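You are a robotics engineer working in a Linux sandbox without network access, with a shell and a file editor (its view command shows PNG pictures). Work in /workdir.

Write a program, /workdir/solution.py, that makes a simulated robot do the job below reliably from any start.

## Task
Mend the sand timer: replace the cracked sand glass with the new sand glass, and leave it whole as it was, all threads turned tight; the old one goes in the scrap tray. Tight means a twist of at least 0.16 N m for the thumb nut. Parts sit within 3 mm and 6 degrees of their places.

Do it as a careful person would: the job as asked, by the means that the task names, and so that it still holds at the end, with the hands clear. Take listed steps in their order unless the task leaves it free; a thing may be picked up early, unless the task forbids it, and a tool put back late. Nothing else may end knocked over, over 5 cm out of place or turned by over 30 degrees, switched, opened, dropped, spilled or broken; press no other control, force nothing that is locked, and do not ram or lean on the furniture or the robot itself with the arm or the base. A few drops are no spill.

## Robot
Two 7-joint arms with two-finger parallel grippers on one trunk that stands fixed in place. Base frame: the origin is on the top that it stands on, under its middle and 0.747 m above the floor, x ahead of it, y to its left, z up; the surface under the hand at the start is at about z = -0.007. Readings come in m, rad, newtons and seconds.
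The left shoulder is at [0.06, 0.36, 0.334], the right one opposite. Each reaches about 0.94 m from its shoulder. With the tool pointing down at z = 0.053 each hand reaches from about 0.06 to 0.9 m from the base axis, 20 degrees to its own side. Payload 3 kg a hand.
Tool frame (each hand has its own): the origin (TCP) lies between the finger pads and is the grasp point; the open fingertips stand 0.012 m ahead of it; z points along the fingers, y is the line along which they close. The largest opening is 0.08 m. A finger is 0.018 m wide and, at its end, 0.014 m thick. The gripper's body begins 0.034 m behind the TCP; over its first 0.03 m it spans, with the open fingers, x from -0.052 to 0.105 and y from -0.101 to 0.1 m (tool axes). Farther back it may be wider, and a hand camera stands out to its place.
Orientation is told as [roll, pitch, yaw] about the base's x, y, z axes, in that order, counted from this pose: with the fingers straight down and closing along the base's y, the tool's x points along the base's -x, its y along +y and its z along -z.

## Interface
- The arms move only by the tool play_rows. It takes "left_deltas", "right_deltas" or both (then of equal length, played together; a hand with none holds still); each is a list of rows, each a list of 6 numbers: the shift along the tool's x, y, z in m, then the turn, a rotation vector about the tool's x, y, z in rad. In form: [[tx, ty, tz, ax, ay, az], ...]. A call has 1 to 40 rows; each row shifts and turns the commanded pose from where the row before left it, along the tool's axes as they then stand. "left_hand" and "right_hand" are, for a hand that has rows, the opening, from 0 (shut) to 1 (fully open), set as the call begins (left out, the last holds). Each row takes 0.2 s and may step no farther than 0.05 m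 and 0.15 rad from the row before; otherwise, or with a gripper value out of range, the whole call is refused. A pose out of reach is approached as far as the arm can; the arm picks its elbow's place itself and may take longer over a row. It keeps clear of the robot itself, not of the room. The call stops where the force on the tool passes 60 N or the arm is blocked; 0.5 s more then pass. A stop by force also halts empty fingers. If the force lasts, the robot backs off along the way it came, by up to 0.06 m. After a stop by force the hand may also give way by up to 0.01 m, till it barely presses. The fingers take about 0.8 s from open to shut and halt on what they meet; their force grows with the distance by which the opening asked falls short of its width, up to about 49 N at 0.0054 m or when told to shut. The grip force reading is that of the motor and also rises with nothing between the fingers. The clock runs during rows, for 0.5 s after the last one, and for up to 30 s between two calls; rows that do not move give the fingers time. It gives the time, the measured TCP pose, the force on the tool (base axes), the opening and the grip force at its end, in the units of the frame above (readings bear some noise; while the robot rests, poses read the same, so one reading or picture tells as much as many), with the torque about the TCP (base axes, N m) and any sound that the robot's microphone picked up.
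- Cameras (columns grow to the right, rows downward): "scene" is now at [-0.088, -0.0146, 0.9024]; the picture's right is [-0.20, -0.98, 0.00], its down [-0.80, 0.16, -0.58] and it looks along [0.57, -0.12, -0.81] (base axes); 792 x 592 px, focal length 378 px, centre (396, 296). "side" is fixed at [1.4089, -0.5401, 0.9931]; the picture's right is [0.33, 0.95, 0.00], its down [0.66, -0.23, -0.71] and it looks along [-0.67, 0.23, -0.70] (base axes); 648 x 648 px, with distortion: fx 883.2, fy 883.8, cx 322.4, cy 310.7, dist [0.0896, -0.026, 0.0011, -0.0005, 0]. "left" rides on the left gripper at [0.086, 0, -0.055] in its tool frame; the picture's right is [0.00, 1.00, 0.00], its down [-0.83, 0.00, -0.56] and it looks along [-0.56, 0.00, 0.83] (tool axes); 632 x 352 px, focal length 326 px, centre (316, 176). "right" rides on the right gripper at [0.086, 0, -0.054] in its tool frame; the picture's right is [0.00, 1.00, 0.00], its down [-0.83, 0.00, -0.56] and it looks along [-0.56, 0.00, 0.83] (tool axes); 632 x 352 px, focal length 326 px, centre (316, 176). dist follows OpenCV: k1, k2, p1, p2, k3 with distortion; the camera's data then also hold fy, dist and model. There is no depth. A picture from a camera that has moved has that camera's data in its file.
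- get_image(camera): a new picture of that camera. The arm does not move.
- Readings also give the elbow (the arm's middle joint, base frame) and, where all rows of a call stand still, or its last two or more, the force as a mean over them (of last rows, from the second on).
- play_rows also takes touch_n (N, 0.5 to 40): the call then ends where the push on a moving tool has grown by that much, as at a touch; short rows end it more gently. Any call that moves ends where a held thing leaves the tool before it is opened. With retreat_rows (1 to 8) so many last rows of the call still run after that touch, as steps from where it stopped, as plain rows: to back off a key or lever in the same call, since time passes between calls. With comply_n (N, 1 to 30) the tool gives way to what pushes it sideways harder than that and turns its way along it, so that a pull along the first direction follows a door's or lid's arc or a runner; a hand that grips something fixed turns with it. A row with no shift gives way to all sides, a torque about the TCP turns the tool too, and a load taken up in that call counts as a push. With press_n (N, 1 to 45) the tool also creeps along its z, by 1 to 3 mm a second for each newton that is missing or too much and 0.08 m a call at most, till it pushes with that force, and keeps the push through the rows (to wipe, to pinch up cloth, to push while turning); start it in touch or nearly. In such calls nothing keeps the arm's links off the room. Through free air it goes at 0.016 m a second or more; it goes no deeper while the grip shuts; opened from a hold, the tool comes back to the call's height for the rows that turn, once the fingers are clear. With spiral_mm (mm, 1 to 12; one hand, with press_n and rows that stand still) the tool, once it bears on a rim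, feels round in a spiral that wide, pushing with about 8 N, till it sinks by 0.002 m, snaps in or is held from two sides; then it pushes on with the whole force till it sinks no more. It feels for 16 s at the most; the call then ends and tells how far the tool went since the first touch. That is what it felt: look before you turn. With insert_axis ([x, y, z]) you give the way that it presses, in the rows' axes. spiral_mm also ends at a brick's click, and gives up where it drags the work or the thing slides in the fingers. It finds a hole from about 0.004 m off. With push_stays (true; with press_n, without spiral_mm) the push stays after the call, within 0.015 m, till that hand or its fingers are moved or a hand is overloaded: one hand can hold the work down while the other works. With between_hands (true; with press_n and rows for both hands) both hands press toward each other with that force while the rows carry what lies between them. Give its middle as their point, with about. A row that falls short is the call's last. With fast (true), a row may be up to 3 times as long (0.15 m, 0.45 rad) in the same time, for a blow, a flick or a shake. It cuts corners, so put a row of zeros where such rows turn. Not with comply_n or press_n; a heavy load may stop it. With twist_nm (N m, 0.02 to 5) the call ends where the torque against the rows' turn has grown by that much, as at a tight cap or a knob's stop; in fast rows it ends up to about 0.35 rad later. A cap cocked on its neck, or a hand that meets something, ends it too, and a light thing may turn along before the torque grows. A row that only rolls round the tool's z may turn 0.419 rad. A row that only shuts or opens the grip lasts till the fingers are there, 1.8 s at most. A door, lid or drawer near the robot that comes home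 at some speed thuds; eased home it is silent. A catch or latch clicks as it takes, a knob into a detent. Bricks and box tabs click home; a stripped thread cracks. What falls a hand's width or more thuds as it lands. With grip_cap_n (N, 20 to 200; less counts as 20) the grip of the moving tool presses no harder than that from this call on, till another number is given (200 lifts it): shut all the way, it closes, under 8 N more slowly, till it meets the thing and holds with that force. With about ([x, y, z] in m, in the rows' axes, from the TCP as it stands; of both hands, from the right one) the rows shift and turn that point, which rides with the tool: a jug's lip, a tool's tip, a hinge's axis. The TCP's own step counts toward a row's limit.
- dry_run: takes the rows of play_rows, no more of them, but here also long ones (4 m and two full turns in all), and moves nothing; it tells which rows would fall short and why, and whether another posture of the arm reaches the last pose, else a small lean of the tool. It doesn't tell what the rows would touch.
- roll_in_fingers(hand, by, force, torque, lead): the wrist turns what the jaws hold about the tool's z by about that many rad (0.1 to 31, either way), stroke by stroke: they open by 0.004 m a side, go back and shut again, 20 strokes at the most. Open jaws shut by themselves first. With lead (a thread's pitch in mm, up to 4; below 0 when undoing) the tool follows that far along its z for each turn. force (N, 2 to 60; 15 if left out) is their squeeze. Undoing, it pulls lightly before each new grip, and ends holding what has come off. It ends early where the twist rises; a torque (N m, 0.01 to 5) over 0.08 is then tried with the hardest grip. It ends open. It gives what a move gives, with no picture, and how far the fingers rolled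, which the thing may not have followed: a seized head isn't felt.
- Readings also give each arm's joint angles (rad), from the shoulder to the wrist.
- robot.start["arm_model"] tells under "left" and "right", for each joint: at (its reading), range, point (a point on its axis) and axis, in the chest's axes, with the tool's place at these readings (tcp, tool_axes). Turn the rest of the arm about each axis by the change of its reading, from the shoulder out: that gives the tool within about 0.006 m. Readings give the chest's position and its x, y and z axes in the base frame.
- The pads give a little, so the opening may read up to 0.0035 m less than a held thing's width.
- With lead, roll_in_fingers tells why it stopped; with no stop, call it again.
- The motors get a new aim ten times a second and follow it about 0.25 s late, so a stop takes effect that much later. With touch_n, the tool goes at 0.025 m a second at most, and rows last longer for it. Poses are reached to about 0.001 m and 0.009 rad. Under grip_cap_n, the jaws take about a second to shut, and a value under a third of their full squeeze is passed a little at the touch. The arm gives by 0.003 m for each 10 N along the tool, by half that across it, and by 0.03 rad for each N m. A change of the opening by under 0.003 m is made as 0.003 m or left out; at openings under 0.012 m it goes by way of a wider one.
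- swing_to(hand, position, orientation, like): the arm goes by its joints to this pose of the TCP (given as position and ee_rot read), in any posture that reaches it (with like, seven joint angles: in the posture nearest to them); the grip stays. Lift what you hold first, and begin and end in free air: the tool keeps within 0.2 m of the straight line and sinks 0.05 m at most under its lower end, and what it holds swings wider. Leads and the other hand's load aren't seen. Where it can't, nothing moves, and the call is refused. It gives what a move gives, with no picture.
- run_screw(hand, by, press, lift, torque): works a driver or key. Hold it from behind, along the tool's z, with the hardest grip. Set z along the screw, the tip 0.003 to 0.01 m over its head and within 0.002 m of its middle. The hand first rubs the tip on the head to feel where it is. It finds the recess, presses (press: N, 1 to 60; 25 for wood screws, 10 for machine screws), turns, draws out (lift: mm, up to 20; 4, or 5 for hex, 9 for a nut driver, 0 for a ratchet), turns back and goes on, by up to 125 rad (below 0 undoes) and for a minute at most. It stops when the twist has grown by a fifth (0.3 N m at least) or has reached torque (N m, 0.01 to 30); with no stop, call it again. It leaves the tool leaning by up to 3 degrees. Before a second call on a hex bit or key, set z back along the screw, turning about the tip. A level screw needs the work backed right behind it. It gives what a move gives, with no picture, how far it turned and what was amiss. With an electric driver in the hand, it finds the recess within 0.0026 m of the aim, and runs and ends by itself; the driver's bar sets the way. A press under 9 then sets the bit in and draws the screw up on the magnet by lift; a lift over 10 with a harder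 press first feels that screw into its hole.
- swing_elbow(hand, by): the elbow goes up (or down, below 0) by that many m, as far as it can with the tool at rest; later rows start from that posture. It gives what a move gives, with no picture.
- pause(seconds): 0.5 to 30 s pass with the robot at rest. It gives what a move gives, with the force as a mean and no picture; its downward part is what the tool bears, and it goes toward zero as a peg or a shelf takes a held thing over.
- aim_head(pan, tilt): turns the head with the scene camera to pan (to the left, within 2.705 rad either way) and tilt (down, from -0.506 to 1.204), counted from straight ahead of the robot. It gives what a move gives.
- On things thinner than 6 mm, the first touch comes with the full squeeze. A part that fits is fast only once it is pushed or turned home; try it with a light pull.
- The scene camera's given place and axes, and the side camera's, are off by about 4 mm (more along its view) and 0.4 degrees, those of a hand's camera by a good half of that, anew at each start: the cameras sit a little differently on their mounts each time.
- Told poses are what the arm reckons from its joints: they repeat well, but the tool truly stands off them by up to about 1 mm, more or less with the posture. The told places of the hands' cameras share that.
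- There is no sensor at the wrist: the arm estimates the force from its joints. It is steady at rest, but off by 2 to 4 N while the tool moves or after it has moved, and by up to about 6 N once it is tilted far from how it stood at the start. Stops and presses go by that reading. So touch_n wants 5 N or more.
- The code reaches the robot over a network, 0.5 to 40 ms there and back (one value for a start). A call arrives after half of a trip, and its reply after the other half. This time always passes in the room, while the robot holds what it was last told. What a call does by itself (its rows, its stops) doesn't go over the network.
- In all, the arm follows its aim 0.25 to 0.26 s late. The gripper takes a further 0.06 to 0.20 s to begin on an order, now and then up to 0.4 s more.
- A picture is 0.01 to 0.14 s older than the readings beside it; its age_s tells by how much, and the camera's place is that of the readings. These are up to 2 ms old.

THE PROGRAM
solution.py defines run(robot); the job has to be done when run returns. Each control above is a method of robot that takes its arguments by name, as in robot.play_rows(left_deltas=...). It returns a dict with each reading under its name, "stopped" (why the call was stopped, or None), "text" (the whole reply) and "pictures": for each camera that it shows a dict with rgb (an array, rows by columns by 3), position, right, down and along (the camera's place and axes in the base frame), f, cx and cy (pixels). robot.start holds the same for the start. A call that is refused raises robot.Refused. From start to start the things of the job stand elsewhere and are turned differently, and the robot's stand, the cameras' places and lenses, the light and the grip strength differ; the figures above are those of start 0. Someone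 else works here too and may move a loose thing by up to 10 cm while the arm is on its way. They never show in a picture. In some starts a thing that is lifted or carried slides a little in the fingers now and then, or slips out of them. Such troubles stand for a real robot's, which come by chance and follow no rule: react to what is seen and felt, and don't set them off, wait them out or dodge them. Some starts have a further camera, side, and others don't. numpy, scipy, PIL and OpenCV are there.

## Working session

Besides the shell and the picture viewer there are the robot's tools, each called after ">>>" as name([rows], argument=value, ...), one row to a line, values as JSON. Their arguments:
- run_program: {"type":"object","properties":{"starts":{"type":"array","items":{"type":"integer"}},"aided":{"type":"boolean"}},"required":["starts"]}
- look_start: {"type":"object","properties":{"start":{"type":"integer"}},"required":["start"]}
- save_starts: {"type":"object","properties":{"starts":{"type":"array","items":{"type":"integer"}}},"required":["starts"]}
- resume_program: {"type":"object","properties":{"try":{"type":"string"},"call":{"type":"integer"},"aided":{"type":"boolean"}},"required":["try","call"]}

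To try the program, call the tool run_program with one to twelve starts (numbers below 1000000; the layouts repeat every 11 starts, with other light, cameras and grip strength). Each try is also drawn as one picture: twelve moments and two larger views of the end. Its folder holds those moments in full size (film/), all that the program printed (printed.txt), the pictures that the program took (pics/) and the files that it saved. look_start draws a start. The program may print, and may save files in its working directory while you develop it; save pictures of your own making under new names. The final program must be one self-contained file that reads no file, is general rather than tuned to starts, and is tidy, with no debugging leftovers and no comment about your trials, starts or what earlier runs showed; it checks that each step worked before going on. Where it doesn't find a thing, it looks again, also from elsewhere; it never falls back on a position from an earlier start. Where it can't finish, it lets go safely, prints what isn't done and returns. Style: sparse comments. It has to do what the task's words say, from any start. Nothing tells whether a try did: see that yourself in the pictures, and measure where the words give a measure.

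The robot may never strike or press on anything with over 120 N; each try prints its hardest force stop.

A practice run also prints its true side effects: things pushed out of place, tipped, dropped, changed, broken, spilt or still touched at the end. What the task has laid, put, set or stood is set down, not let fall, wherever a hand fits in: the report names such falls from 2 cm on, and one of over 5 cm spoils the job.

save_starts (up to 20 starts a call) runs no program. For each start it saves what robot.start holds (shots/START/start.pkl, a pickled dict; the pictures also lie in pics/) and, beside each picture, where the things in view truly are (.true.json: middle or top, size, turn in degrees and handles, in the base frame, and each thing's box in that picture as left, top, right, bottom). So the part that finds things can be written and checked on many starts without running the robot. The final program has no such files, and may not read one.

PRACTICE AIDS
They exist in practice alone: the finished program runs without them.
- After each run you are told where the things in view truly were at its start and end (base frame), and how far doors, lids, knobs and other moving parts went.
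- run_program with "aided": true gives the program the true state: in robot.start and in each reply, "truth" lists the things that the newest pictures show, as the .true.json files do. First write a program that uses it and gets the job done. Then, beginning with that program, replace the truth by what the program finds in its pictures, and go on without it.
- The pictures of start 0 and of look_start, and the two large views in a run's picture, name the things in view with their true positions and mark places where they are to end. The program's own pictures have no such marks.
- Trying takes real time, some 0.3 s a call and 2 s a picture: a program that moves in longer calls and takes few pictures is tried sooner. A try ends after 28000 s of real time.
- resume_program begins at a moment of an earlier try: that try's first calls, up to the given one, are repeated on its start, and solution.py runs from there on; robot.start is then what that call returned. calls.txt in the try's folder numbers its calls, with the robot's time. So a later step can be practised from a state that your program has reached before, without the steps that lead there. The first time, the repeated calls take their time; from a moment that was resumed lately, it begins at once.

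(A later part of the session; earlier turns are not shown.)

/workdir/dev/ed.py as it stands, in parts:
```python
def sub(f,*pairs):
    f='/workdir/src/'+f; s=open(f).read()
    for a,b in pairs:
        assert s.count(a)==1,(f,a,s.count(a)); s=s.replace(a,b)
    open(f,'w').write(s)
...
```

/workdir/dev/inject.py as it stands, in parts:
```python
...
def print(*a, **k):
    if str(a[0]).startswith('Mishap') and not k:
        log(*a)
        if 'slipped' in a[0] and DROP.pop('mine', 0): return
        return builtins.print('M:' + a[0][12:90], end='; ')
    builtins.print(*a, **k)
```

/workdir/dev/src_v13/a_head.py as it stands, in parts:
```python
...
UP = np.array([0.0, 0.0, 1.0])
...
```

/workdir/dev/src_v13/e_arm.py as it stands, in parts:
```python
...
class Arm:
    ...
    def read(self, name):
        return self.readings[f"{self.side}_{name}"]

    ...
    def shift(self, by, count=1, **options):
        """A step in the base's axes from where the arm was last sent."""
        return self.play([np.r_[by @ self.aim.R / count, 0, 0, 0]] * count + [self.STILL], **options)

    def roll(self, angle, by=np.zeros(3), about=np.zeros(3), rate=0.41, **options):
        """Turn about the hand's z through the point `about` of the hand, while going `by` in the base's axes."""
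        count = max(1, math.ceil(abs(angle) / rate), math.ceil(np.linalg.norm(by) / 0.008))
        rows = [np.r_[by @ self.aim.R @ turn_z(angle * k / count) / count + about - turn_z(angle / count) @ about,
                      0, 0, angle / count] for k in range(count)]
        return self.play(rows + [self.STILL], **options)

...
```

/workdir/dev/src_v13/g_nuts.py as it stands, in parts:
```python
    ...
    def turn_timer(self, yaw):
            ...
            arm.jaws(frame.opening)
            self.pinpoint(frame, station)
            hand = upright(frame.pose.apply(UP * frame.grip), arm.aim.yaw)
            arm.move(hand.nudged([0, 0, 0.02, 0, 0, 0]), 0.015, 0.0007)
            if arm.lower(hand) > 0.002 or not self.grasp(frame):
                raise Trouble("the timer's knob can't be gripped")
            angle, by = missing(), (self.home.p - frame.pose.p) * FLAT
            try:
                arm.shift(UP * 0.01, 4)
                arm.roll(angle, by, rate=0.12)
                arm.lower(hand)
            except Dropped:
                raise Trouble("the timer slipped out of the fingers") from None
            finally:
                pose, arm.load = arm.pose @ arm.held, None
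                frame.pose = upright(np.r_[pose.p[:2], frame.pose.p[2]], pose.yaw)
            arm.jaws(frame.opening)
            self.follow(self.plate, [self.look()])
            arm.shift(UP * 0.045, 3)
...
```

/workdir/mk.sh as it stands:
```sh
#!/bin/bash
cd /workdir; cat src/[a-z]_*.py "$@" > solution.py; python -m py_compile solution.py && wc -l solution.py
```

View /tmp/m.png

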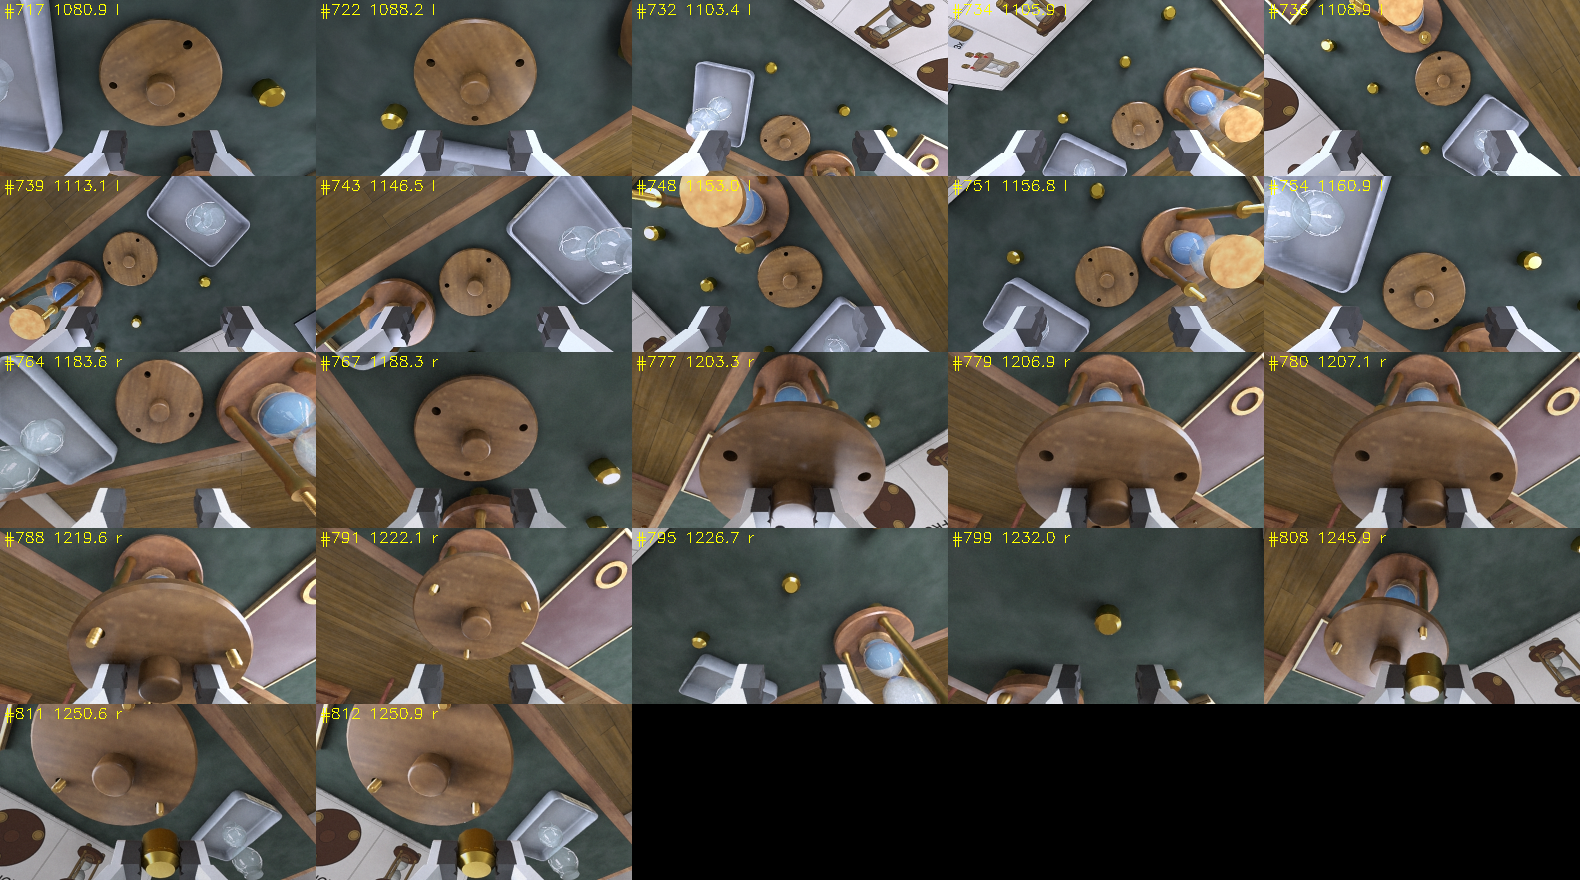

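```bash
cd /workdir && sed -n 700,735p runs/071_start124/calls.txt | tr '\n' ';'; cat > solution.py <<'EOF'
import numpy as np
def show(o):
    print({k: o[k] for k in ('time_s','left_position','left_ee_rot','left_ft_force','left_ft_torque','left_joint angles','left_elbow','stopped') if k in o})
    print([l for l in o['text'].split('\n') if not l.startswith(('right','left','chest','head','time'))][:4])
def run(robot):
    show(robot.start)
    o = robot.get_image(camera='scene')
    print([(t['name'], t.get('centre'), t.get('size')) for t in o.get('truth', [])])
    try: robot.get_image(camera='side')
    except robot.Refused: print('no side')
    robot.get_image(camera='left')
    robot.get_image(camera='right')
EOF
```

```text
700 1058.9 s get_image;701 1059.9 s play_rows;702 1061.2 s play_rows;703 1062.1 s play_rows;704 1063.0 s play_rows;705 1065.4 s play_rows;706 1066.7 s play_rows;707 1067.6 s play_rows;708 1070.9 s play_rows;709 1071.8 s play_rows;710 1071.8 s get_image;711 1073.2 s play_rows;712 1074.5 s play_rows;713 1074.5 s get_image;714 1075.5 s play_rows;715 1079.6 s play_rows;716 1080.9 s play_rows;717 1080.9 s get_image;718 1082.8 s play_rows;719 1085.7 s play_rows;720 1086.8 s swing_to;721 1088.2 s play_rows;722 1088.2 s get_image;723 1089.6 s play_rows;724 1092.3 s play_rows;725 1093.4 s play_rows;726 1094.7 s play_rows;727 1095.4 s play_rows;728 1097.4 s play_rows;729 1098.5 s play_rows;730 1100.4 s play_rows;731 1103.3 s play_rows;732 1103.4 s get_image;733 1105.9 s play_rows;734 1105.9 s get_image;735 1108.9 s play_rows;
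```

>>> resume_program(try="071_start124", call=723, aided=true)

```text
start 124: the program ran to its end; ended at 1090 s after 4 calls; force stops 1, the hardest at 70 N; side effects: none; picture: runs/072_start124/film.png
truly, at the start (base frame, m): timer frame middle [0.544, 0.058, 0.081], turned 61.0 degrees; new sand glass middle [0.501, 0.269, 0.062], turned -107.0 degrees; top plate middle [0.544, 0.058, 0.16], turned 61.0 degrees; thumb nut middle [0.504, 0.079, 0.167], turned 61.0 degrees; thumb nut middle [0.545, 0.013, 0.167], turned 61.0 degrees; thumb nut middle [0.582, 0.081, 0.167], turned 61.0 degrees; cracked sand glass middle [0.544, 0.058, 0.084], turned 61.0 degrees; scrap tray top [0.497, -0.222, 0.0], turned 103.0 degrees; spares board middle [0.509, 0.312, 0.003], turned 89.0 degrees; scrap tray middle [0.497, -0.222, 0.011], turned 103.0 degrees
truly, at the end (base frame, m): timer frame middle [0.549, 0.06, 0.081], turned -69.0 degrees; new sand glass middle [0.55, 0.06, 0.084], turned -176.0 degrees; cork cup middle [0.549, 0.061, 0.141], turned -108.0 degrees; top plate middle [0.519, -0.067, 0.009], turned -32.0 degrees; thumb nut middle [0.4, 0.14, 0.006], turned 33.0 degrees; thumb nut middle [0.381, -0.16, 0.006], turned 83.0 degrees; thumb nut middle [0.4, 0.02, 0.006], turned 82.0 degrees; cracked sand glass middle [0.497, -0.221, 0.058], turned -64.0 degrees; scrap tray top [0.497, -0.222, 0.0], turned 103.0 degrees; scrap tray middle [0.497, -0.222, 0.011], turned 103.0 degrees; timer leaflet middle [0.173, 0.021, 0.129], turned 83.0 degrees; spares board middle [0.509, 0.312, 0.003], turned 89.0 degrees
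{'time_s': 1089.6, 'left_position': [0.4399, -0.0787, 0.0394], 'left_ee_rot': [0.0, -0.002, -1.077], 'left_ft_force': [-1.3, 1.3, -0.4], 'left_ft_torque': [-0.27, -0.07, -0.04], 'left_joint angles': [0.826, 0.59, 0.03, 2.08, -0.035, 0.469, -0.197], 'left_elbow': [0.224, 0.1789, 0.5509], 'stopped': None}
['stops so far: 1, the hardest at 70 N']
[('timer frame', [0.549, 0.06, 0.081], [0.116, 0.116, 0.17]), ('new sand glass', [0.55, 0.06, 0.084], [0.047, 0.047, 0.116]), ('top plate', [0.519, -0.067, 0.009], [0.115, 0.115, 0.026]), ('thumb nut', [0.4, 0.14, 0.006], [0.024, 0.023, 0.02]), ('thumb nut', [0.381, -0.16, 0.006], [0.024, 0.023, 0.02]), ('thumb nut', [0.4, 0.02, 0.006], [0.024, 0.023, 0.02]), ('cracked sand glass', [0.497, -0.221, 0.058], [0.047, 0.047, 0.116]), ('scrap tray', None, [0.104, 0.164]), ('scrap tray', [0.497, -0.222, 0.011], [0.11, 0.17, 0.03]), ('timer leaflet', [0.173, 0.021, 0.129], [0.42, 0.193, 0.265]), ('spares board', [0.509, 0.312, 0.003], [0.2, 0.26, 0.014])]
```

```bash
cd /workdir && ./mk.sh; grep -h "stopped" runs/070*/log.txt runs/052*/log.txt | grep -v "changed by as much" | sed 's/.*g[0-9]* stopped/stopped/' | sed 's/row [0-9]*/row/' | sort | uniq -c | sort -rn | head; grep -n "stopped" runs/070*/log.txt runs/052*/log.txt runs/055*/log.txt | grep -v "changed by as much\|left the tool" | cut -c1-330 | head -30
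```

```text
1974 solution.py
     11 stopped in row (right hand): the held thing left the tool; the commanded pose is now the measured one
      1 stopped in row (left hand): the force on the tool passed its limit at 60 N (the readings are from after the 
      1  . 682 t1017 r 5 [0.0,0.0,-117.9] 0.00 > p [419.9,227.4,285.4] [0.1,0.0,110.0] F [0.5,0.3,0.0] Tz-0.24 H [-0.8,-1.0,-0.1] q [0.97,0.47,0.06] o0.0 g48 heard: thud stopped in row (right hand): the held thing left the tool; the commanded pose is now the measured one
      1  . 520 t783 l 26 [294.6,-36.7,157.6] -3.62 > p [526.1,292.0,193.3] [-0.1,-0.1,-132.1] F [-1.7,-0.4,0.9] Tz0.10 H [-0.6,0.8,0.9] q [0.08,-0.01,0.06] o0.0 g27 heard: thud stopped in row (left hand): the held thing left the tool; the commanded pose is now the measured one
      1  . 301 t499 r 28 [49.5,-71.1,114.5] -3.88 > p [471.1,-136.2,131.5] [-0.2,-0.3,159.5] F [0.2,1.4,1.3] Tz0.11 H [0.5,-1.3,-0.6] q [0.27,0.14,0.22] o0.0 g26 heard: thud stopped in row (right hand): the held thing left the tool; the commanded pose is now the measured one
runs/052_start62/log.txt:2657: . 1254 t1947 l 2 [0.8,-0.4,-0.0] 0.00 > p [471.2,161.0,172.9] [-0.1,0.0,154.0] F [1.2,0.7,1.1] Tz0.30 H [-1.9,-0.3,-1.5] q [0.21,0.00,0.24] o22.4 g39 stopped in row 1 (left hand): the force on the tool passed its limit at 60 N (the readings are from after the 
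runs/055_start85/log.txt:1991:   . 933 t1530 l 2 [0.6,1.1,8.0] -0.00 > p [475.3,-37.6,110.0] [2.5,20.4,-41.7] F [1.8,-0.7,2.2] Tz0.00 H [-1.1,0.8,1.8] q [0.71,0.57,0.07] o80.0 g0 stopped in row 2 (left hand): the force on the tool passed its limit at 60 N (the readings are from after the 
runs/055_start85/log.txt:1993:Mishap: the left arm was stopped: stopped in row 2 (left hand): the force on the tool passed its limit at 60 N (the readings are from after the stop); the commanded pose is now the measured one
runs/055_start87/log.txt:680:  . 322 t530 r 6 [11.1,-0.0,126.4] -0.00 > p [425.8,-74.9,187.5] [1.2,-5.9,94.5] F [1.9,-2.7,4.5] Tz0.11 H [-0.2,1.4,-1.6] q [0.54,-0.02,0.10] o22.5 g45 stopped in row 3 (right hand): the force on the tool passed its limit at 80 N (the readings are from after the
runs/055_start87/log.txt:682:Mishap: the right arm was stopped: stopped in row 3 (right hand): the force on the tool passed its limit at 80 N (the readings are from after the stop); the commanded pose is now the measured one
runs/055_start87/log.txt:690:  . 325 t534 r 7 [17.0,4.3,170.8] 0.00 > p [428.8,-75.2,193.8] [-0.1,-7.2,94.7] F [-1.0,-2.8,-3.3] Tz-0.06 H [-1.1,1.4,-0.9] q [0.53,-0.04,0.11] o22.5 g45 stopped in row 4 (right hand): the force on the tool passed its limit at 92 N (the readings are from after the
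runs/055_start87/log.txt:692:Mishap: the right arm was stopped: stopped in row 4 (right hand): the force on the tool passed its limit at 92 N (the readings are from after the stop); the commanded pose is now the measured one
runs/055_start87/log.txt:700:  . 328 t538 r 7 [19.8,10.0,178.1] 0.01 > p [432.2,-72.8,188.4] [-1.3,-7.1,95.0] F [0.8,-0.7,0.1] Tz0.09 H [-0.2,0.4,-0.9] q [0.53,-0.02,0.12] o22.5 g44 stopped in row 4 (right hand): the force on the tool passed its limit at 67 N (the readings are from after the
runs/055_start87/log.txt:702:Mishap: the right arm was stopped: stopped in row 4 (right hand): the force on the tool passed its limit at 67 N (the readings are from after the stop); the commanded pose is now the measured one
runs/055_start87/log.txt:710:  . 331 t542 r 7 [19.7,14.0,172.8] 0.01 > p [432.4,-74.5,187.9] [-0.8,-7.1,94.9] F [0.1,-2.1,3.0] Tz-0.06 H [1.0,-0.6,-1.7] q [0.52,-0.02,0.12] o22.7 g45 stopped in row 4 (right hand): the force on the tool passed its limit at 72 N (the readings are from after the
runs/055_start87/log.txt:712:Mishap: the right arm was stopped: stopped in row 4 (right hand): the force on the tool passed its limit at 72 N (the readings are from after the stop); the commanded pose is now the measured one
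runs/055_start87/log.txt:720:  . 334 t545 r 7 [18.1,13.6,172.1] 0.01 > p [429.5,-79.7,187.5] [-1.0,-6.6,94.9] F [0.3,-3.5,0.9] Tz-0.03 H [-0.1,-1.1,-1.3] q [0.51,-0.04,0.13] o22.7 g45 stopped in row 3 (right hand): the force on the tool passed its limit at 60 N (the readings are from after the
runs/055_start87/log.txt:722:Mishap: the right arm was stopped: stopped in row 3 (right hand): the force on the tool passed its limit at 60 N (the readings are from after the stop); the commanded pose is now the measured one
runs/055_start87/log.txt:730:  . 337 t549 r 7 [12.8,10.5,172.5] 0.01 > p [426.7,-83.5,186.9] [-0.9,-6.1,94.9] F [0.5,-2.6,1.9] Tz0.14 H [-0.7,-1.2,-0.3] q [0.51,-0.04,0.13] o22.7 g45 stopped in row 3 (right hand): the force on the tool passed its limit at 60 N (the readings are from after the
runs/055_start87/log.txt:732:Mishap: the right arm was stopped: stopped in row 3 (right hand): the force on the tool passed its limit at 60 N (the readings are from after the stop); the commanded pose is now the measured one
runs/055_start87/log.txt:739: . 340 t553 r 7 [8.8,7.6,172.4] 0.01 > p [425.1,-85.8,186.6] [-0.8,-6.4,95.0] F [-0.8,-1.7,0.3] Tz0.02 H [-0.3,-0.5,-0.7] q [0.50,-0.05,0.13] o22.7 g45 stopped in row 3 (right hand): the force on the tool passed its limit at 60 N (the readings are from after the
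runs/055_start87/log.txt:741:Mishap: the right arm was stopped: stopped in row 3 (right hand): the force on the tool passed its limit at 60 N (the readings are from after the stop); the commanded pose is now the measured one
runs/055_start87/log.txt:756: . 347 t562 r 9 [19.2,0.0,215.5] -0.00 > p [424.3,-74.9,187.2] [-0.4,-5.5,94.6] F [-0.8,-2.1,6.4] Tz0.06 H [-0.7,-1.6,-1.7] q [0.49,-0.03,0.16] o22.7 g44 stopped in row 6 (right hand): the force on the tool passed its limit at 78 N (the readings are from after the
runs/055_start87/log.txt:758:Mishap: the right arm was stopped: stopped in row 6 (right hand): the force on the tool passed its limit at 78 N (the readings are from after the stop); the commanded pose is now the measured one
runs/055_start87/log.txt:769: . 352 t570 r 9 [15.8,3.7,214.6] 0.00 > p [425.8,-77.5,187.2] [-0.9,-6.2,94.7] F [0.2,-1.5,3.0] Tz0.16 H [-1.0,-0.1,-1.2] q [0.49,-0.04,0.16] o22.7 g45 stopped in row 6 (right hand): the force on the tool passed its limit at 81 N (the readings are from after the
runs/055_start87/log.txt:771:Mishap: the right arm was stopped: stopped in row 6 (right hand): the force on the tool passed its limit at 81 N (the readings are from after the stop); the commanded pose is now the measured one
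runs/055_start87/log.txt:782: . 357 t576 r 9 [12.3,6.0,219.4] 0.01 > p [426.9,-78.5,187.4] [-1.1,-6.8,95.1] F [2.0,-2.3,3.1] Tz0.02 H [-0.5,-0.1,-0.4] q [0.48,-0.04,0.16] o22.7 g45 stopped in row 6 (right hand): the force on the tool passed its limit at 94 N (the readings are from after the
runs/055_start87/log.txt:784:Mishap: the right arm was stopped: stopped in row 6 (right hand): the force on the tool passed its limit at 94 N (the readings are from after the stop); the commanded pose is now the measured one
runs/055_start87/log.txt:795: . 362 t583 r 9 [12.6,7.5,214.8] 0.01 > p [428.6,-78.5,187.6] [-1.1,-7.1,94.7] F [1.5,-3.3,4.8] Tz0.08 H [-0.2,-1.2,-0.3] q [0.47,-0.04,0.17] o22.7 g45 stopped in row 6 (right hand): the force on the tool passed its limit at 96 N (the readings are from after the
runs/055_start87/log.txt:797:Mishap: the right arm was stopped: stopped in row 6 (right hand): the force on the tool passed its limit at 96 N (the readings are from after the stop); the commanded pose is now the measured one
runs/055_start87/log.txt:808: . 367 t590 r 9 [13.1,9.6,213.6] 0.01 > p [425.3,-86.3,186.2] [-0.4,-6.8,94.5] F [-0.2,-3.7,2.2] Tz0.06 H [-1.0,-0.8,-1.2] q [0.46,-0.05,0.17] o22.7 g46 stopped in row 5 (right hand): the force on the tool passed its limit at 60 N (the readings are from after the
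runs/055_start87/log.txt:810:Mishap: the right arm was stopped: stopped in row 5 (right hand): the force on the tool passed its limit at 60 N (the readings are from after the stop); the commanded pose is now the measured one
runs/055_start87/log.txt:823: . 373 t598 r 9 [19.0,0.1,215.3] 0.00 > p [421.0,-79.9,186.3] [0.1,-4.9,94.4] F [-0.9,-3.0,4.5] Tz0.00 H [-0.3,-1.2,-1.2] q [0.46,-0.04,0.19] o22.7 g45 stopped in row 5 (right hand): the force on the tool passed its limit at 60 N (the readings are from after the
runs/055_start87/log.txt:825:Mishap: the right arm was stopped: stopped in row 5 (right hand): the force on the tool passed its limit at 60 N (the readings are from after the stop); the commanded pose is now the measured one
runs/055_start87/log.txt:835:<run_path>.Stuck: the right arm was stopped: stopped in row 3 (right hand): the force on the tool passed its limit at 60 N (the readings are from after the stop); the commanded pose is now the measured one
```

```bash
cd /workdir && sed -n 2640,2675p runs/052_start62/log.txt | cut -c1-300; awk '{if (NR>1) {d=$2-p; if ($4=="play_rows") printf "%s:%.1f ", $1, d; else printf "%s:%s ", $1, substr($4,1,1)}; p=$2}' runs/071_start124/calls.txt | cut -c1-6500
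```

```text
 . 1246 t1936 l 1 [0.0,0.0,0.0] 0.00 _hand=0.3625 > p [469.8,161.7,173.7] [0.1,-0.1,154.1] F [0.0,1.3,-0.1] Tz0.06 H [-2.1,-0.4,-0.9] q [0.23,-0.00,0.22] o29.1 g0
 ~ [0.0,0.0,1.2]
 . 1247 get_image left timer[502,130,81]y45 new s[502,129,83]y125 top p[501,129,159]y44 thumb[470,161,167]y-79 thumb[490,86,166]y47 thumb[545,141,166]y17 crack[489,-224,57]y66
 = offset view1247 third thumb nut [469.8,161.7,157.6]y0.0 -> [0.0,0.0,0.0] 
 . 1248 t1939 l 13 [0.0,0.0,-0.4] -4.71 > p [469.7,161.7,171.6] [-0.2,-0.2,64.4] F [-0.9,-0.5,-1.4] Tz0.07 H [-2.1,-0.4,-1.0] q [0.23,0.00,0.22] o29.1 g0
 ~ [-0.1,0.0,-1.3]
 . 1249 get_image left timer[502,130,81]y45 new s[502,129,83]y125 top p[501,129,159]y44 thumb[470,161,167]y-79 thumb[490,86,166]y47 thumb[545,141,166]y17 crack[489,-224,57]y66
 = follow third thumb nut (view1247 view1249) -> -0.0115 s0.65 rise 1.60 nut [469.9,161.5,157.6]y-105.1 ERR[-0.4,-0.4,-0.7]y-0.1 t0
 = nut_rise third thumb nut (view1247 view1249) -> 0.001622 
 . 1250 t1941 l 2 [0.2,-0.2,-2.0] -0.00 > p [469.8,161.8,173.7] [-0.2,-0.2,64.2] F [-1.4,-0.4,-1.6] Tz0.01 H [-2.1,-0.3,-0.9] q [0.23,-0.00,0.22] o29.1 g0
 ~ [-0.1,0.3,-0.4]
 . 1251 t1942 l 1 [0.0,0.0,0.0] 0.00 _hand=0 > p [469.8,161.8,173.6] [-0.2,-0.2,64.2] F [-0.9,-0.1,-1.6] Tz0.01 H [-2.1,-0.4,-1.0] q [0.23,-0.00,0.22] o22.4 g39
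 ~ [-0.1,0.3,-0.5]
 . 1252 t1943 l 2 [0.3,-0.8,1.6] 0.00 > p [471.2,160.9,173.7] [-0.2,-0.2,64.2] F [-0.7,0.3,1.6] Tz0.03 H [-2.1,-0.3,-1.0] q [0.23,0.00,0.22] o22.4 g39
 ~ [0.8,-0.0,1.2]
 . 1253 t1946 l 13 [-0.0,-0.0,0.7] 4.71 > p [471.3,160.9,173.0] [-0.1,-0.1,154.0] F [-1.9,-0.2,6.2] Tz0.23 H [-2.2,-0.3,-1.0] q [0.21,0.00,0.24] o22.4 g39
 ~ [0.9,-0.0,1.2]
 . 1254 t1947 l 2 [0.8,-0.4,-0.0] 0.00 > p [471.2,161.0,172.9] [-0.1,0.0,154.0] F [1.2,0.7,1.1] Tz0.30 H [-1.9,-0.3,-1.5] q [0.21,0.00,0.24] o22.4 g39 stopped in row 1 (left hand): the force on the tool passed its limit at 60 N (the readings are from after the 
 ~ [0.0,0.0,0.0]
 . 1255 t1948 l 1 [0.0,0.0,0.0] 0.00 _hand=0.3625 > p [471.1,161.0,172.8] [-0.1,0.0,154.0] F [0.6,0.2,1.3] Tz0.31 H [-1.8,-0.3,-1.4] q [0.21,0.00,0.24] o29.4 g0
 ~ [-0.1,0.0,-0.1]
 . 1256 get_image left timer[501,127,81]y41 new s[500,127,83]y122 top p[501,127,159]y40 thumb[471,161,166]y11 thumb[486,85,166]y41 thumb[545,136,166]y13 crack[489,-224,57]y66
 = offset view1256 third thumb nut [471.1,161.0,156.9]y0.0 -> [0.5,0.0,0.0] 
 . 1257 t1951 l 13 [0.0,0.0,-0.6] -4.72 > p [471.0,160.4,173.1] [-0.1,-0.2,64.2] F [-0.5,1.1,0.1] Tz0.06 H [-1.9,-0.3,-1.5] q [0.22,0.00,0.23] o29.4 g0
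 ~ [-0.2,-0.6,-0.4]
 . 1258 get_image left timer[501,127,81]y41 new s[500,127,83]y122 top p[501,127,159]y40 thumb[471,161,166]y11 thumb[486,85,166]y41 thumb[545,136,166]y13 crack[489,-224,57]y66
 = follow third thumb nut (view1256 view1258) -> -0.06453 s0.73 rise 0.86 nut [470.8,161.5,156.9]y-108.8 ERR[-0.5,0.6,-0.7]y0.2 t0
 = nut_rise third thumb nut (view1256 view1258) -> 0.0009115 
 . 1259 t1954 l 2 [-0.4,0.6,0.1] -0.00 > p [471.1,161.7,173.0] [-0.1,-0.2,64.0] F [-0.9,0.8,-0.1] Tz0.05 H [-1.9,-0.3,-1.4] q [0.22,0.00,0.23] o29.4 g0
 ~ [0.3,0.2,-0.4]
 . 1260 t1955 l 1 [0.0,0.0,0.0] 0.00 _hand=0 > p [471.2,161.6,173.0] [0.0,-0.2,64.0] F [-0.1,0.4,-0.2] Tz0.04 H [-1.9,-0.3,-1.5] q [0.22,0.00,0.23] o23.1 g39
 ~ [0.4,0.1,-0.4]
 . 1261 t1956 l 2 [0.3,-0.7,1.6] 0.00 > p [471.3,161.2,173.0] [0.0,-0.2,64.1] F [-2.0,2.6,5.2] Tz0.06 H [-1.9,-0.3,-1.5] q [0.22,0.00,0.23] o23.1 g39
 ~ [-0.1,0.3,1.2]
 . 1262 t1958 l 12 [-0.0,-0.0,0.7] 4.19 > p [471.0,161.1,172.5] [-0.1,-0.1,-175.8] F [-1.2,2.5,5.3] Tz0.13 H [-1.8,-0.4,-1.4] q [0.20,0.01,0.25] o23.1 g39
 ~ [-0.4,0.2,1.4]
2:2.9 3:g 4:s 5:5.4 6:s 7:1.0 8:g 9:18.4 10:s 11:1.5 12:g 13:1.9 14:g 15:2.0 16:g 17:4.4 18:1.3 19:2.5 20:1.0 21:1.1 22:1.1 23:s 24:5.5 25:s 26:1.0 27:s 28:4.3 29:s 30:1.0 31:g 32:13.8 33:1.5 34:g 35:1.9 36:g 37:1.9 38:g 39:4.1 40:s 41:4.1 42:0.9 43:g 44:4.0 45:g 46:1.5 47:2.7 48:1.1 49:1.6 50:3.5 51:1.7 52:0.9 53:g 54:2.2 55:1.2 56:1.0 57:1.5 58:0.9 59:g 60:2.0 61:2.9 62:0.9 63:g 64:1.6 65:2.7 66:1.1 67:4.4 68:0.9 69:1.5 70:1.3 71:1.9 72:2.0 73:0.9 74:0.9 75:3.7 76:1.1 77:1.4 78:0.9 79:3.7 80:0.9 81:1.1 82:2.4 83:1.3 84:1.2 85:s 86:1.5 87:g 88:3.8 89:g 90:1.4 91:0.9 92:2.7 93:0.9 94:1.6 95:4.3 96:1.9 97:1.4 98:g 99:2.2 100:1.2 101:1.0 102:2.9 103:g 104:3.9 105:g 106:1.5 107:2.9 108:0.7 109:0.9 110:2.7 111:1.9 112:1.7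 113:0.9 114:3.7 115:1.0 116:1.3 117:0.9 118:3.7 119:1.4 120:1.0 121:2.3 122:1.3 123:1.3 124:0.9 125:1.5 126:g 127:3.9 128:g 129:1.4 130:2.8 131:1.1 132:0.5 133:4.3 134:0.9 135:1.0 136:g 137:2.2 138:0.7 139:0.9 140:s 141:4.7 142:s 143:g 144:3.9 145:g 146:1.4 147:3.0 148:0.9 149:1.5 150:1.1 151:1.9 152:1.0 153:g 154:2.1 155:1.2 156:1.0 157:1.5 158:g 159:3.9 160:g 161:1.5 162:2.9 163:0.7 164:0.9 165:1.9 166:0.9 167:2.0 168:0.9 169:0.9 170:3.7 171:0.9 172:1.4 173:0.9 174:3.7 175:0.9 176:0.9 177:2.3 178:1.4 179:0.9 180:4.1 181:s 182:1.3 183:1.6 184:0.9 185:4.3 186:0.9 187:0.9 188:1.0 189:5.1 190:s 191:0.9 192:g 193:4.0 194:g 195:1.5 196:2.7 197:0.9 198:1.0 199:0.9 200:1.1 201:0.9 202:1.6 203:g 204:1.1 205:g 206:2.8 207:0.9 208:0.9 209:3.2 210:0.9 211:0.9 212:g 213:3.2 214:g 215:2.6 216:0.9 217:0.9 218:3.1 219:0.9 220:1.5 221:g 222:3.2 223:g 224:2.6 225:1.1 226:0.9 227:3.2 228:0.9 229:1.1 230:g 231:3.2 232:g 233:2.6 234:1.1 235:0.9 236:3.2 237:0.9 238:0.9 239:g 240:3.2 241:g 242:2.6 243:0.9 244:0.9 245:3.1 246:1.0 247:0.9 248:g 249:3.2 250:g 251:2.6 252:1.0 253:0.9 254:3.1 255:0.9 256:1.4 257:g 258:3.2 259:g 260:2.6 261:1.7 262:0.9 263:3.9 264:0.9 265:0.9 266:g 267:3.2 268:g 269:2.7 270:1.1 271:0.9 272:3.2 273:0.9 274:0.9 275:g 276:3.2 277:g 278:2.7 279:1.1 280:1.0 281:3.1 282:0.9 283:0.9 284:g 285:3.2 286:g 287:2.6 288:0.9 289:1.3 290:1.3 291:g 292:1.6 293:1.1 294:3.1 295:1.7 296:g 297:1.0 298:1.1 299:0.9 300:3.5 301:1.1 302:1.2 303:3.3 304:1.2 305:g 306:1.4 307:1.3 308:0.7 309:1.6 310:2.1 311:0.9 312:g 313:3.8 314:g 315:1.4 316:0.9 317:2.7 318:1.7 319:0.9 320:1.0 321:1.1 322:0.9 323:1.2 324:g 325:1.3 326:g 327:2.5 328:1.0 329:0.9 330:3.1 331:0.9 332:0.9 333:g 334:3.3 335:g 336:3.3 337:0.9 338:0.9 339:3.1 340:0.9 341:0.9 342:g 343:3.2 344:g 345:2.6 346:0.9 347:0.9 348:3.1 349:1.0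 350:0.9 351:g 352:3.1 353:g 354:2.6 355:0.9 356:0.9 357:3.1 358:1.0 359:0.9 360:g 361:3.2 362:g 363:2.5 364:1.0 365:0.9 366:3.1 367:0.9 368:1.0 369:g 370:3.1 371:g 372:2.7 373:0.9 374:0.9 375:3.1 376:0.9 377:1.0 378:g 379:3.1 380:g 381:2.7 382:1.1 383:1.0 384:3.1 385:0.9 386:0.9 387:g 388:3.2 389:g 390:2.6 391:1.0 392:0.9 393:3.1 394:0.9 395:1.5 396:g 397:3.1 398:g 399:2.7 400:0.9 401:0.9 402:3.1 403:1.0 404:0.9 405:g 406:3.1 407:g 408:2.6 409:0.9 410:0.9 411:1.3 412:1.3 413:g 414:1.6 415:1.0 416:2.1 417:1.7 418:g 419:0.9 420:1.0 421:1.1 422:0.9 423:0.9 424:3.5 425:1.1 426:1.2 427:3.4 428:1.2 429:g 430:1.4 431:1.3 432:0.7 433:1.5 434:2.0 435:0.9 436:g 437:1.8 438:2.9 439:g 440:1.5 441:2.7 442:0.9 443:0.9 444:1.0 445:1.1 446:0.9 447:1.3 448:g 449:1.1 450:g 451:2.5 452:0.9 453:1.0 454:3.1 455:0.9 456:0.9 457:g 458:3.2 459:g 460:2.8 461:0.9 462:0.9 463:3.2 464:0.9 465:0.9 466:g 467:3.2 468:g 469:2.8 470:1.0 471:0.9 472:3.1 473:0.9 474:0.9 475:g 476:3.2 477:g 478:2.8 479:0.9 480:1.0 481:3.1 482:0.9 483:0.9 484:g 485:3.2 486:g 487:2.8 488:1.2 489:0.9 490:3.1 491:0.9 492:1.1 493:g 494:3.2 495:g 496:2.9 497:0.9 498:1.0 499:3.1 500:0.9 501:0.9 502:g 503:3.2 504:g 505:2.9 506:1.1 507:0.9 508:3.1 509:0.9 510:1.5 511:g 512:3.1 513:g 514:2.7 515:0.9 516:0.9 517:3.1 518:0.9 519:1.5 520:g 521:3.1 522:g 523:2.6 524:0.9 525:0.9 526:3.2 527:0.9 528:0.9 529:g 530:3.2 531:g 532:2.5 533:1.1 534:1.3 535:1.3 536:g 537:1.6 538:1.1 539:2.9 540:1.2 541:g 542:1.0 543:1.1 544:0.9 545:0.9 546:3.3 547:1.0 548:1.2 549:3.3 550:1.3 551:g 552:1.3 553:1.3 554:1.0 555:0.9 556:3.3 557:1.0 558:g 559:1.7 560:2.9 561:g 562:1.7 563:2.9 564:1.1 565:2.3 566:1.1 567:1.0 568:1.9 569:1.7 570:g 571:1.0 572:1.1 573:1.0 574:0.9 575:3.2 576:1.0 577:1.2 578:3.4 579:0.9 580:g 581:1.4 582:1.3 583:0.9 584:1.3 585:2.1 586:g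 587:3.8 588:g 589:1.5 590:0.9 591:1.0 592:2.9 593:1.6 594:2.3 595:1.1 596:1.1 597:s 598:1.7 599:1.7 600:g 601:1.0 602:1.1 603:0.9 604:0.9 605:3.5 606:1.2 607:1.1 608:3.3 609:1.0 610:g 611:1.3 612:1.3 613:1.0 614:1.7 615:2.7 616:s 617:g 618:3.7 619:g 620:1.5 621:3.0 622:1.5 623:2.3 624:1.1 625:1.8 626:3.1 627:s 628:0.9 629:g 630:6.4 631:0.9 632:g 633:1.1 634:1.1 635:3.4 636:1.0 637:1.3 638:3.3 639:1.0 640:g 641:1.3 642:1.3 643:1.0 644:3.5 645:s 646:0.9 647:3.4 648:s 649:0.9 650:g 651:1.1 652:g 653:1.1 654:2.9 655:g 656:1.4 657:3.0 658:1.5 659:2.3 660:1.1 661:1.4 662:2.3 663:s 664:0.9 665:g 666:3.8 667:g 668:g 669:1.0 670:2.9 671:2.3 672:1.1 673:1.3 674:3.3 675:0.9 676:g 677:1.4 678:1.3 679:g 680:1.1 681:1.1 682:4.3 683:0.9 684:g 685:3.1 686:1.3 687:g 688:1.4 689:2.9 690:1.7 691:2.3 692:1.1 693:1.8 694:1.9 695:0.9 696:g 697:1.7 698:3.0 699:g 700:g 701:1.0 702:1.3 703:0.9 704:0.9 705:2.4 706:1.3 707:0.9 708:3.3 709:0.9 710:g 711:1.4 712:1.3 713:g 714:1.0 715:4.1 716:1.3 717:g 718:1.9 719:2.9 720:s 721:1.4 722:g 723:1.4 724:2.7 725:1.1 726:1.3 727:0.7 728:2.0 729:1.1 730:1.9 731:2.9 732:g 733:2.5 734:g 735:3.0 736:g 737:2.9 738:s 739:g 740:30.7 741:1.6 742:1.1 743:g 744:1.2 745:2.9 746:s 747:1.0 748:g 749:0.9 750:2.9 751:g 752:2.8 753:1.3 754:g 755:4.9 756:6.4 757:s 758:s 759:0.7 760:0.9 761:4.7 762:s 763:0.9 764:g 765:3.3 766:1.4 767:g 768:1.4 769:2.7 770:1.1 771:2.3 772:1.2 773:1.9 774:s 775:2.3 776:1.0 777:g 778:3.6 779:g 780:g 781:1.1 782:1.1 783:3.7 784:1.1 785:1.2 786:3.3 787:0.9 788:g 789:1.3 790:1.1 791:g 792:1.0 793:2.7 794:0.9 795:g 796:1.0 797:3.0 798:1.3 799:g 800:1.4 801:2.7 802:0.9 803:2.3 804:1.1 805:1.8 806:2.8 807:0.9 808:g 809:3.7 810:s 811:g 812:g 813:1.4 814:1.8 815:1.1 816:0.9 817:3.1 818:1.0 819:0.9 820:g 821:3.2 822:g 823:2.2 824:1.0 825:0.9 826:3.1 827:0.9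 828:1.4 829:g 830:3.1 831:g 832:2.4 833:0.9 834:0.9 835:3.1 836:1.0 837:1.3 838:g 839:3.2 840:g 841:2.5 842:0.9 843:0.9 844:3.1 845:0.9 846:1.4 847:g 848:3.2 849:g 850:2.4 851:0.9 852:0.9 853:3.1 854:0.9 855:1.9 856:g 857:3.1 858:g 859:2.4 860:1.4 861:0.9 862:3.1 863:0.9 864:1.4 865:g 866:3.1 867:g 868:2.3 869:0.9 870:1.0 871:3.1 872:0.9 873:1.3 874:g 875
```

```bash
cd /workdir && cat > solution.py <<'EOF'
def run(robot):
    o = robot.start
    print({k: o[k] for k in o if k.endswith(('position','ee_rot','ft_force','ft_torque','opening','gripper_force','stopped','time_s'))})
    print([l for l in o['text'].split('\n') if not l.startswith(('right','left','chest','head','time'))][:4])
EOF
cp solution.py dev/peek.py
```

```text
(no output)
```

>>> resume_program(try="071_start124", call=132, aided=true)

```text
start 124: the program ran to its end; ended at 251 s after 0 calls; force stops 1, the hardest at 70 N; side effects: timer top is still touched; picture: runs/073_start124/film.png
truly, at the start (base frame, m): timer frame middle [0.544, 0.058, 0.081], turned 61.0 degrees; new sand glass middle [0.501, 0.269, 0.062], turned -107.0 degrees; top plate middle [0.544, 0.058, 0.16], turned 61.0 degrees; thumb nut middle [0.504, 0.079, 0.167], turned 61.0 degrees; thumb nut middle [0.545, 0.013, 0.167], turned 61.0 degrees; thumb nut middle [0.582, 0.081, 0.167], turned 61.0 degrees; cracked sand glass middle [0.544, 0.058, 0.084], turned 61.0 degrees; scrap tray top [0.497, -0.222, 0.0], turned 103.0 degrees; spares board middle [0.509, 0.312, 0.003], turned 89.0 degrees; scrap tray middle [0.497, -0.222, 0.011], turned 103.0 degrees
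truly, at the end (base frame, m): timer frame middle [0.552, 0.061, 0.082], turned 42.0 degrees; new sand glass middle [0.501, 0.269, 0.062], turned -107.0 degrees; cork cup middle [0.55, 0.06, 0.142], turned 58.0 degrees; top plate middle [0.549, 0.06, 0.161], turned 41.0 degrees; thumb nut middle [0.519, 0.094, 0.167], turned 166.0 degrees; thumb nut middle [0.535, 0.018, 0.167], turned 83.0 degrees; thumb nut middle [0.593, 0.07, 0.169], turned 170.0 degrees; cracked sand glass middle [0.551, 0.061, 0.085], turned 33.0 degrees; scrap tray top [0.497, -0.222, 0.0], turned 103.0 degrees; scrap tray middle [0.497, -0.222, 0.011], turned 103.0 degrees; spares board middle [0.509, 0.312, 0.003], turned 89.0 degrees; timer leaflet middle [0.173, 0.021, 0.129], turned 83.0 degrees
{'stopped': 'stopped in row 1 (left hand): the force on the tool passed its limit at 70 N (the readings are from after the stop); the commanded pose is now the measured one', 'time_s': 251.2, 'left_position': [0.5467, 0.0601, 0.1735], 'left_ee_rot': [0.004, -0.004, 0.103], 'left_ft_force': [1.1, 2.3, 5.3], 'left_ft_torque': [-0.04, -0.04, -0.07], 'left_opening': 0.0251, 'left_gripper_force': 39.5, 'right_position': [0.5377, -0.1155, 0.2187], 'right_ee_rot': [0.0, -0.948, 1.66], 'right_ft_force': [1.5, 0.9, -1.9], 'right_ft_torque': [0.14, 0.1, 0.09], 'right_opening': 0.0403, 'right_gripper_force': 0.0, 'chest position': [-0.0, 0.0, 0.3341]}
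['stops so far: 1, the hardest at 70 N', 'stopped in row 1 (left hand): the force on the tool passed its limit at 70 N (the readings are from after the stop); the commanded pose is now the measured one']
```

>>> resume_program(try="071_start124", call=131, aided=true)

```text
start 124: the program ran to its end; ended at 251 s after 0 calls; force stops 0; side effects: timer top is still touched; picture: runs/074_start124/film.png
truly, at the start (base frame, m): timer frame middle [0.544, 0.058, 0.081], turned 61.0 degrees; new sand glass middle [0.501, 0.269, 0.062], turned -107.0 degrees; top plate middle [0.544, 0.058, 0.16], turned 61.0 degrees; thumb nut middle [0.504, 0.079, 0.167], turned 61.0 degrees; thumb nut middle [0.545, 0.013, 0.167], turned 61.0 degrees; thumb nut middle [0.582, 0.081, 0.167], turned 61.0 degrees; cracked sand glass middle [0.544, 0.058, 0.084], turned 61.0 degrees; scrap tray top [0.497, -0.222, 0.0], turned 103.0 degrees; spares board middle [0.509, 0.312, 0.003], turned 89.0 degrees; scrap tray middle [0.497, -0.222, 0.011], turned 103.0 degrees
truly, at the end (base frame, m): timer frame middle [0.545, 0.059, 0.081], turned 36.0 degrees; new sand glass middle [0.501, 0.269, 0.062], turned -107.0 degrees; cork cup middle [0.545, 0.059, 0.141], turned 36.0 degrees; top plate middle [0.545, 0.059, 0.16], turned 36.0 degrees; thumb nut middle [0.519, 0.096, 0.167], turned 153.0 degrees; thumb nut middle [0.527, 0.018, 0.167], turned 36.0 degrees; thumb nut middle [0.59, 0.063, 0.167], turned 154.0 degrees; cracked sand glass middle [0.545, 0.059, 0.084], turned 36.0 degrees; scrap tray top [0.497, -0.222, 0.0], turned 103.0 degrees; scrap tray middle [0.497, -0.222, 0.011], turned 103.0 degrees; spares board middle [0.509, 0.312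, 0.003], turned 89.0 degrees; timer leaflet middle [0.173, 0.021, 0.129], turned 83.0 degrees
{'stopped': None, 'time_s': 250.7, 'left_position': [0.5455, 0.0594, 0.1712], 'left_ee_rot': [0.0, -0.002, 0.103], 'left_ft_force': [0.3, 0.1, 0.7], 'left_ft_torque': [-0.14, -0.03, -0.08], 'left_opening': 0.0251, 'left_gripper_force': 39.6, 'right_position': [0.5376, -0.1154, 0.2187], 'right_ee_rot': [0.0, -0.948, 1.66], 'right_ft_force': [1.8, 0.7, -1.7], 'right_ft_torque': [0.15, 0.1, 0.1], 'right_opening': 0.0403, 'right_gripper_force': 0.1, 'chest position': [-0.0, 0.0, 0.3341]}
[]
```

```bash
cd /workdir && cat dev/ed.py && python - <<'EOF'
exec(open('dev/ed.py').read())
sub('g_nuts.py', ("""                arm.shift(UP * 0.01, 4)
                arm.roll(angle, by, rate=0.12)
""", """                stopped = arm.shift(UP * 0.01, 4)
                if not stopped:
                    arm.roll(angle, by, rate=0.12)
"""))
EOF
./mk.sh dev/tail.py dev/inject.py dev/m_full.py
```

```text
def sub(f,*pairs):
    f='/workdir/src/'+f; s=open(f).read()
    for a,b in pairs:
        assert s.count(a)==1,(f,a,s.count(a)); s=s.replace(a,b)
    open(f,'w').write(s)
def between(f,a,b,new):
    f='/workdir/src/'+f; s=open(f).read(); i=s.index(a); j=s.index(b,i) if b else len(s); open(f,'w').write(s[:i]+new+s[j:])
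2146 solution.py
```

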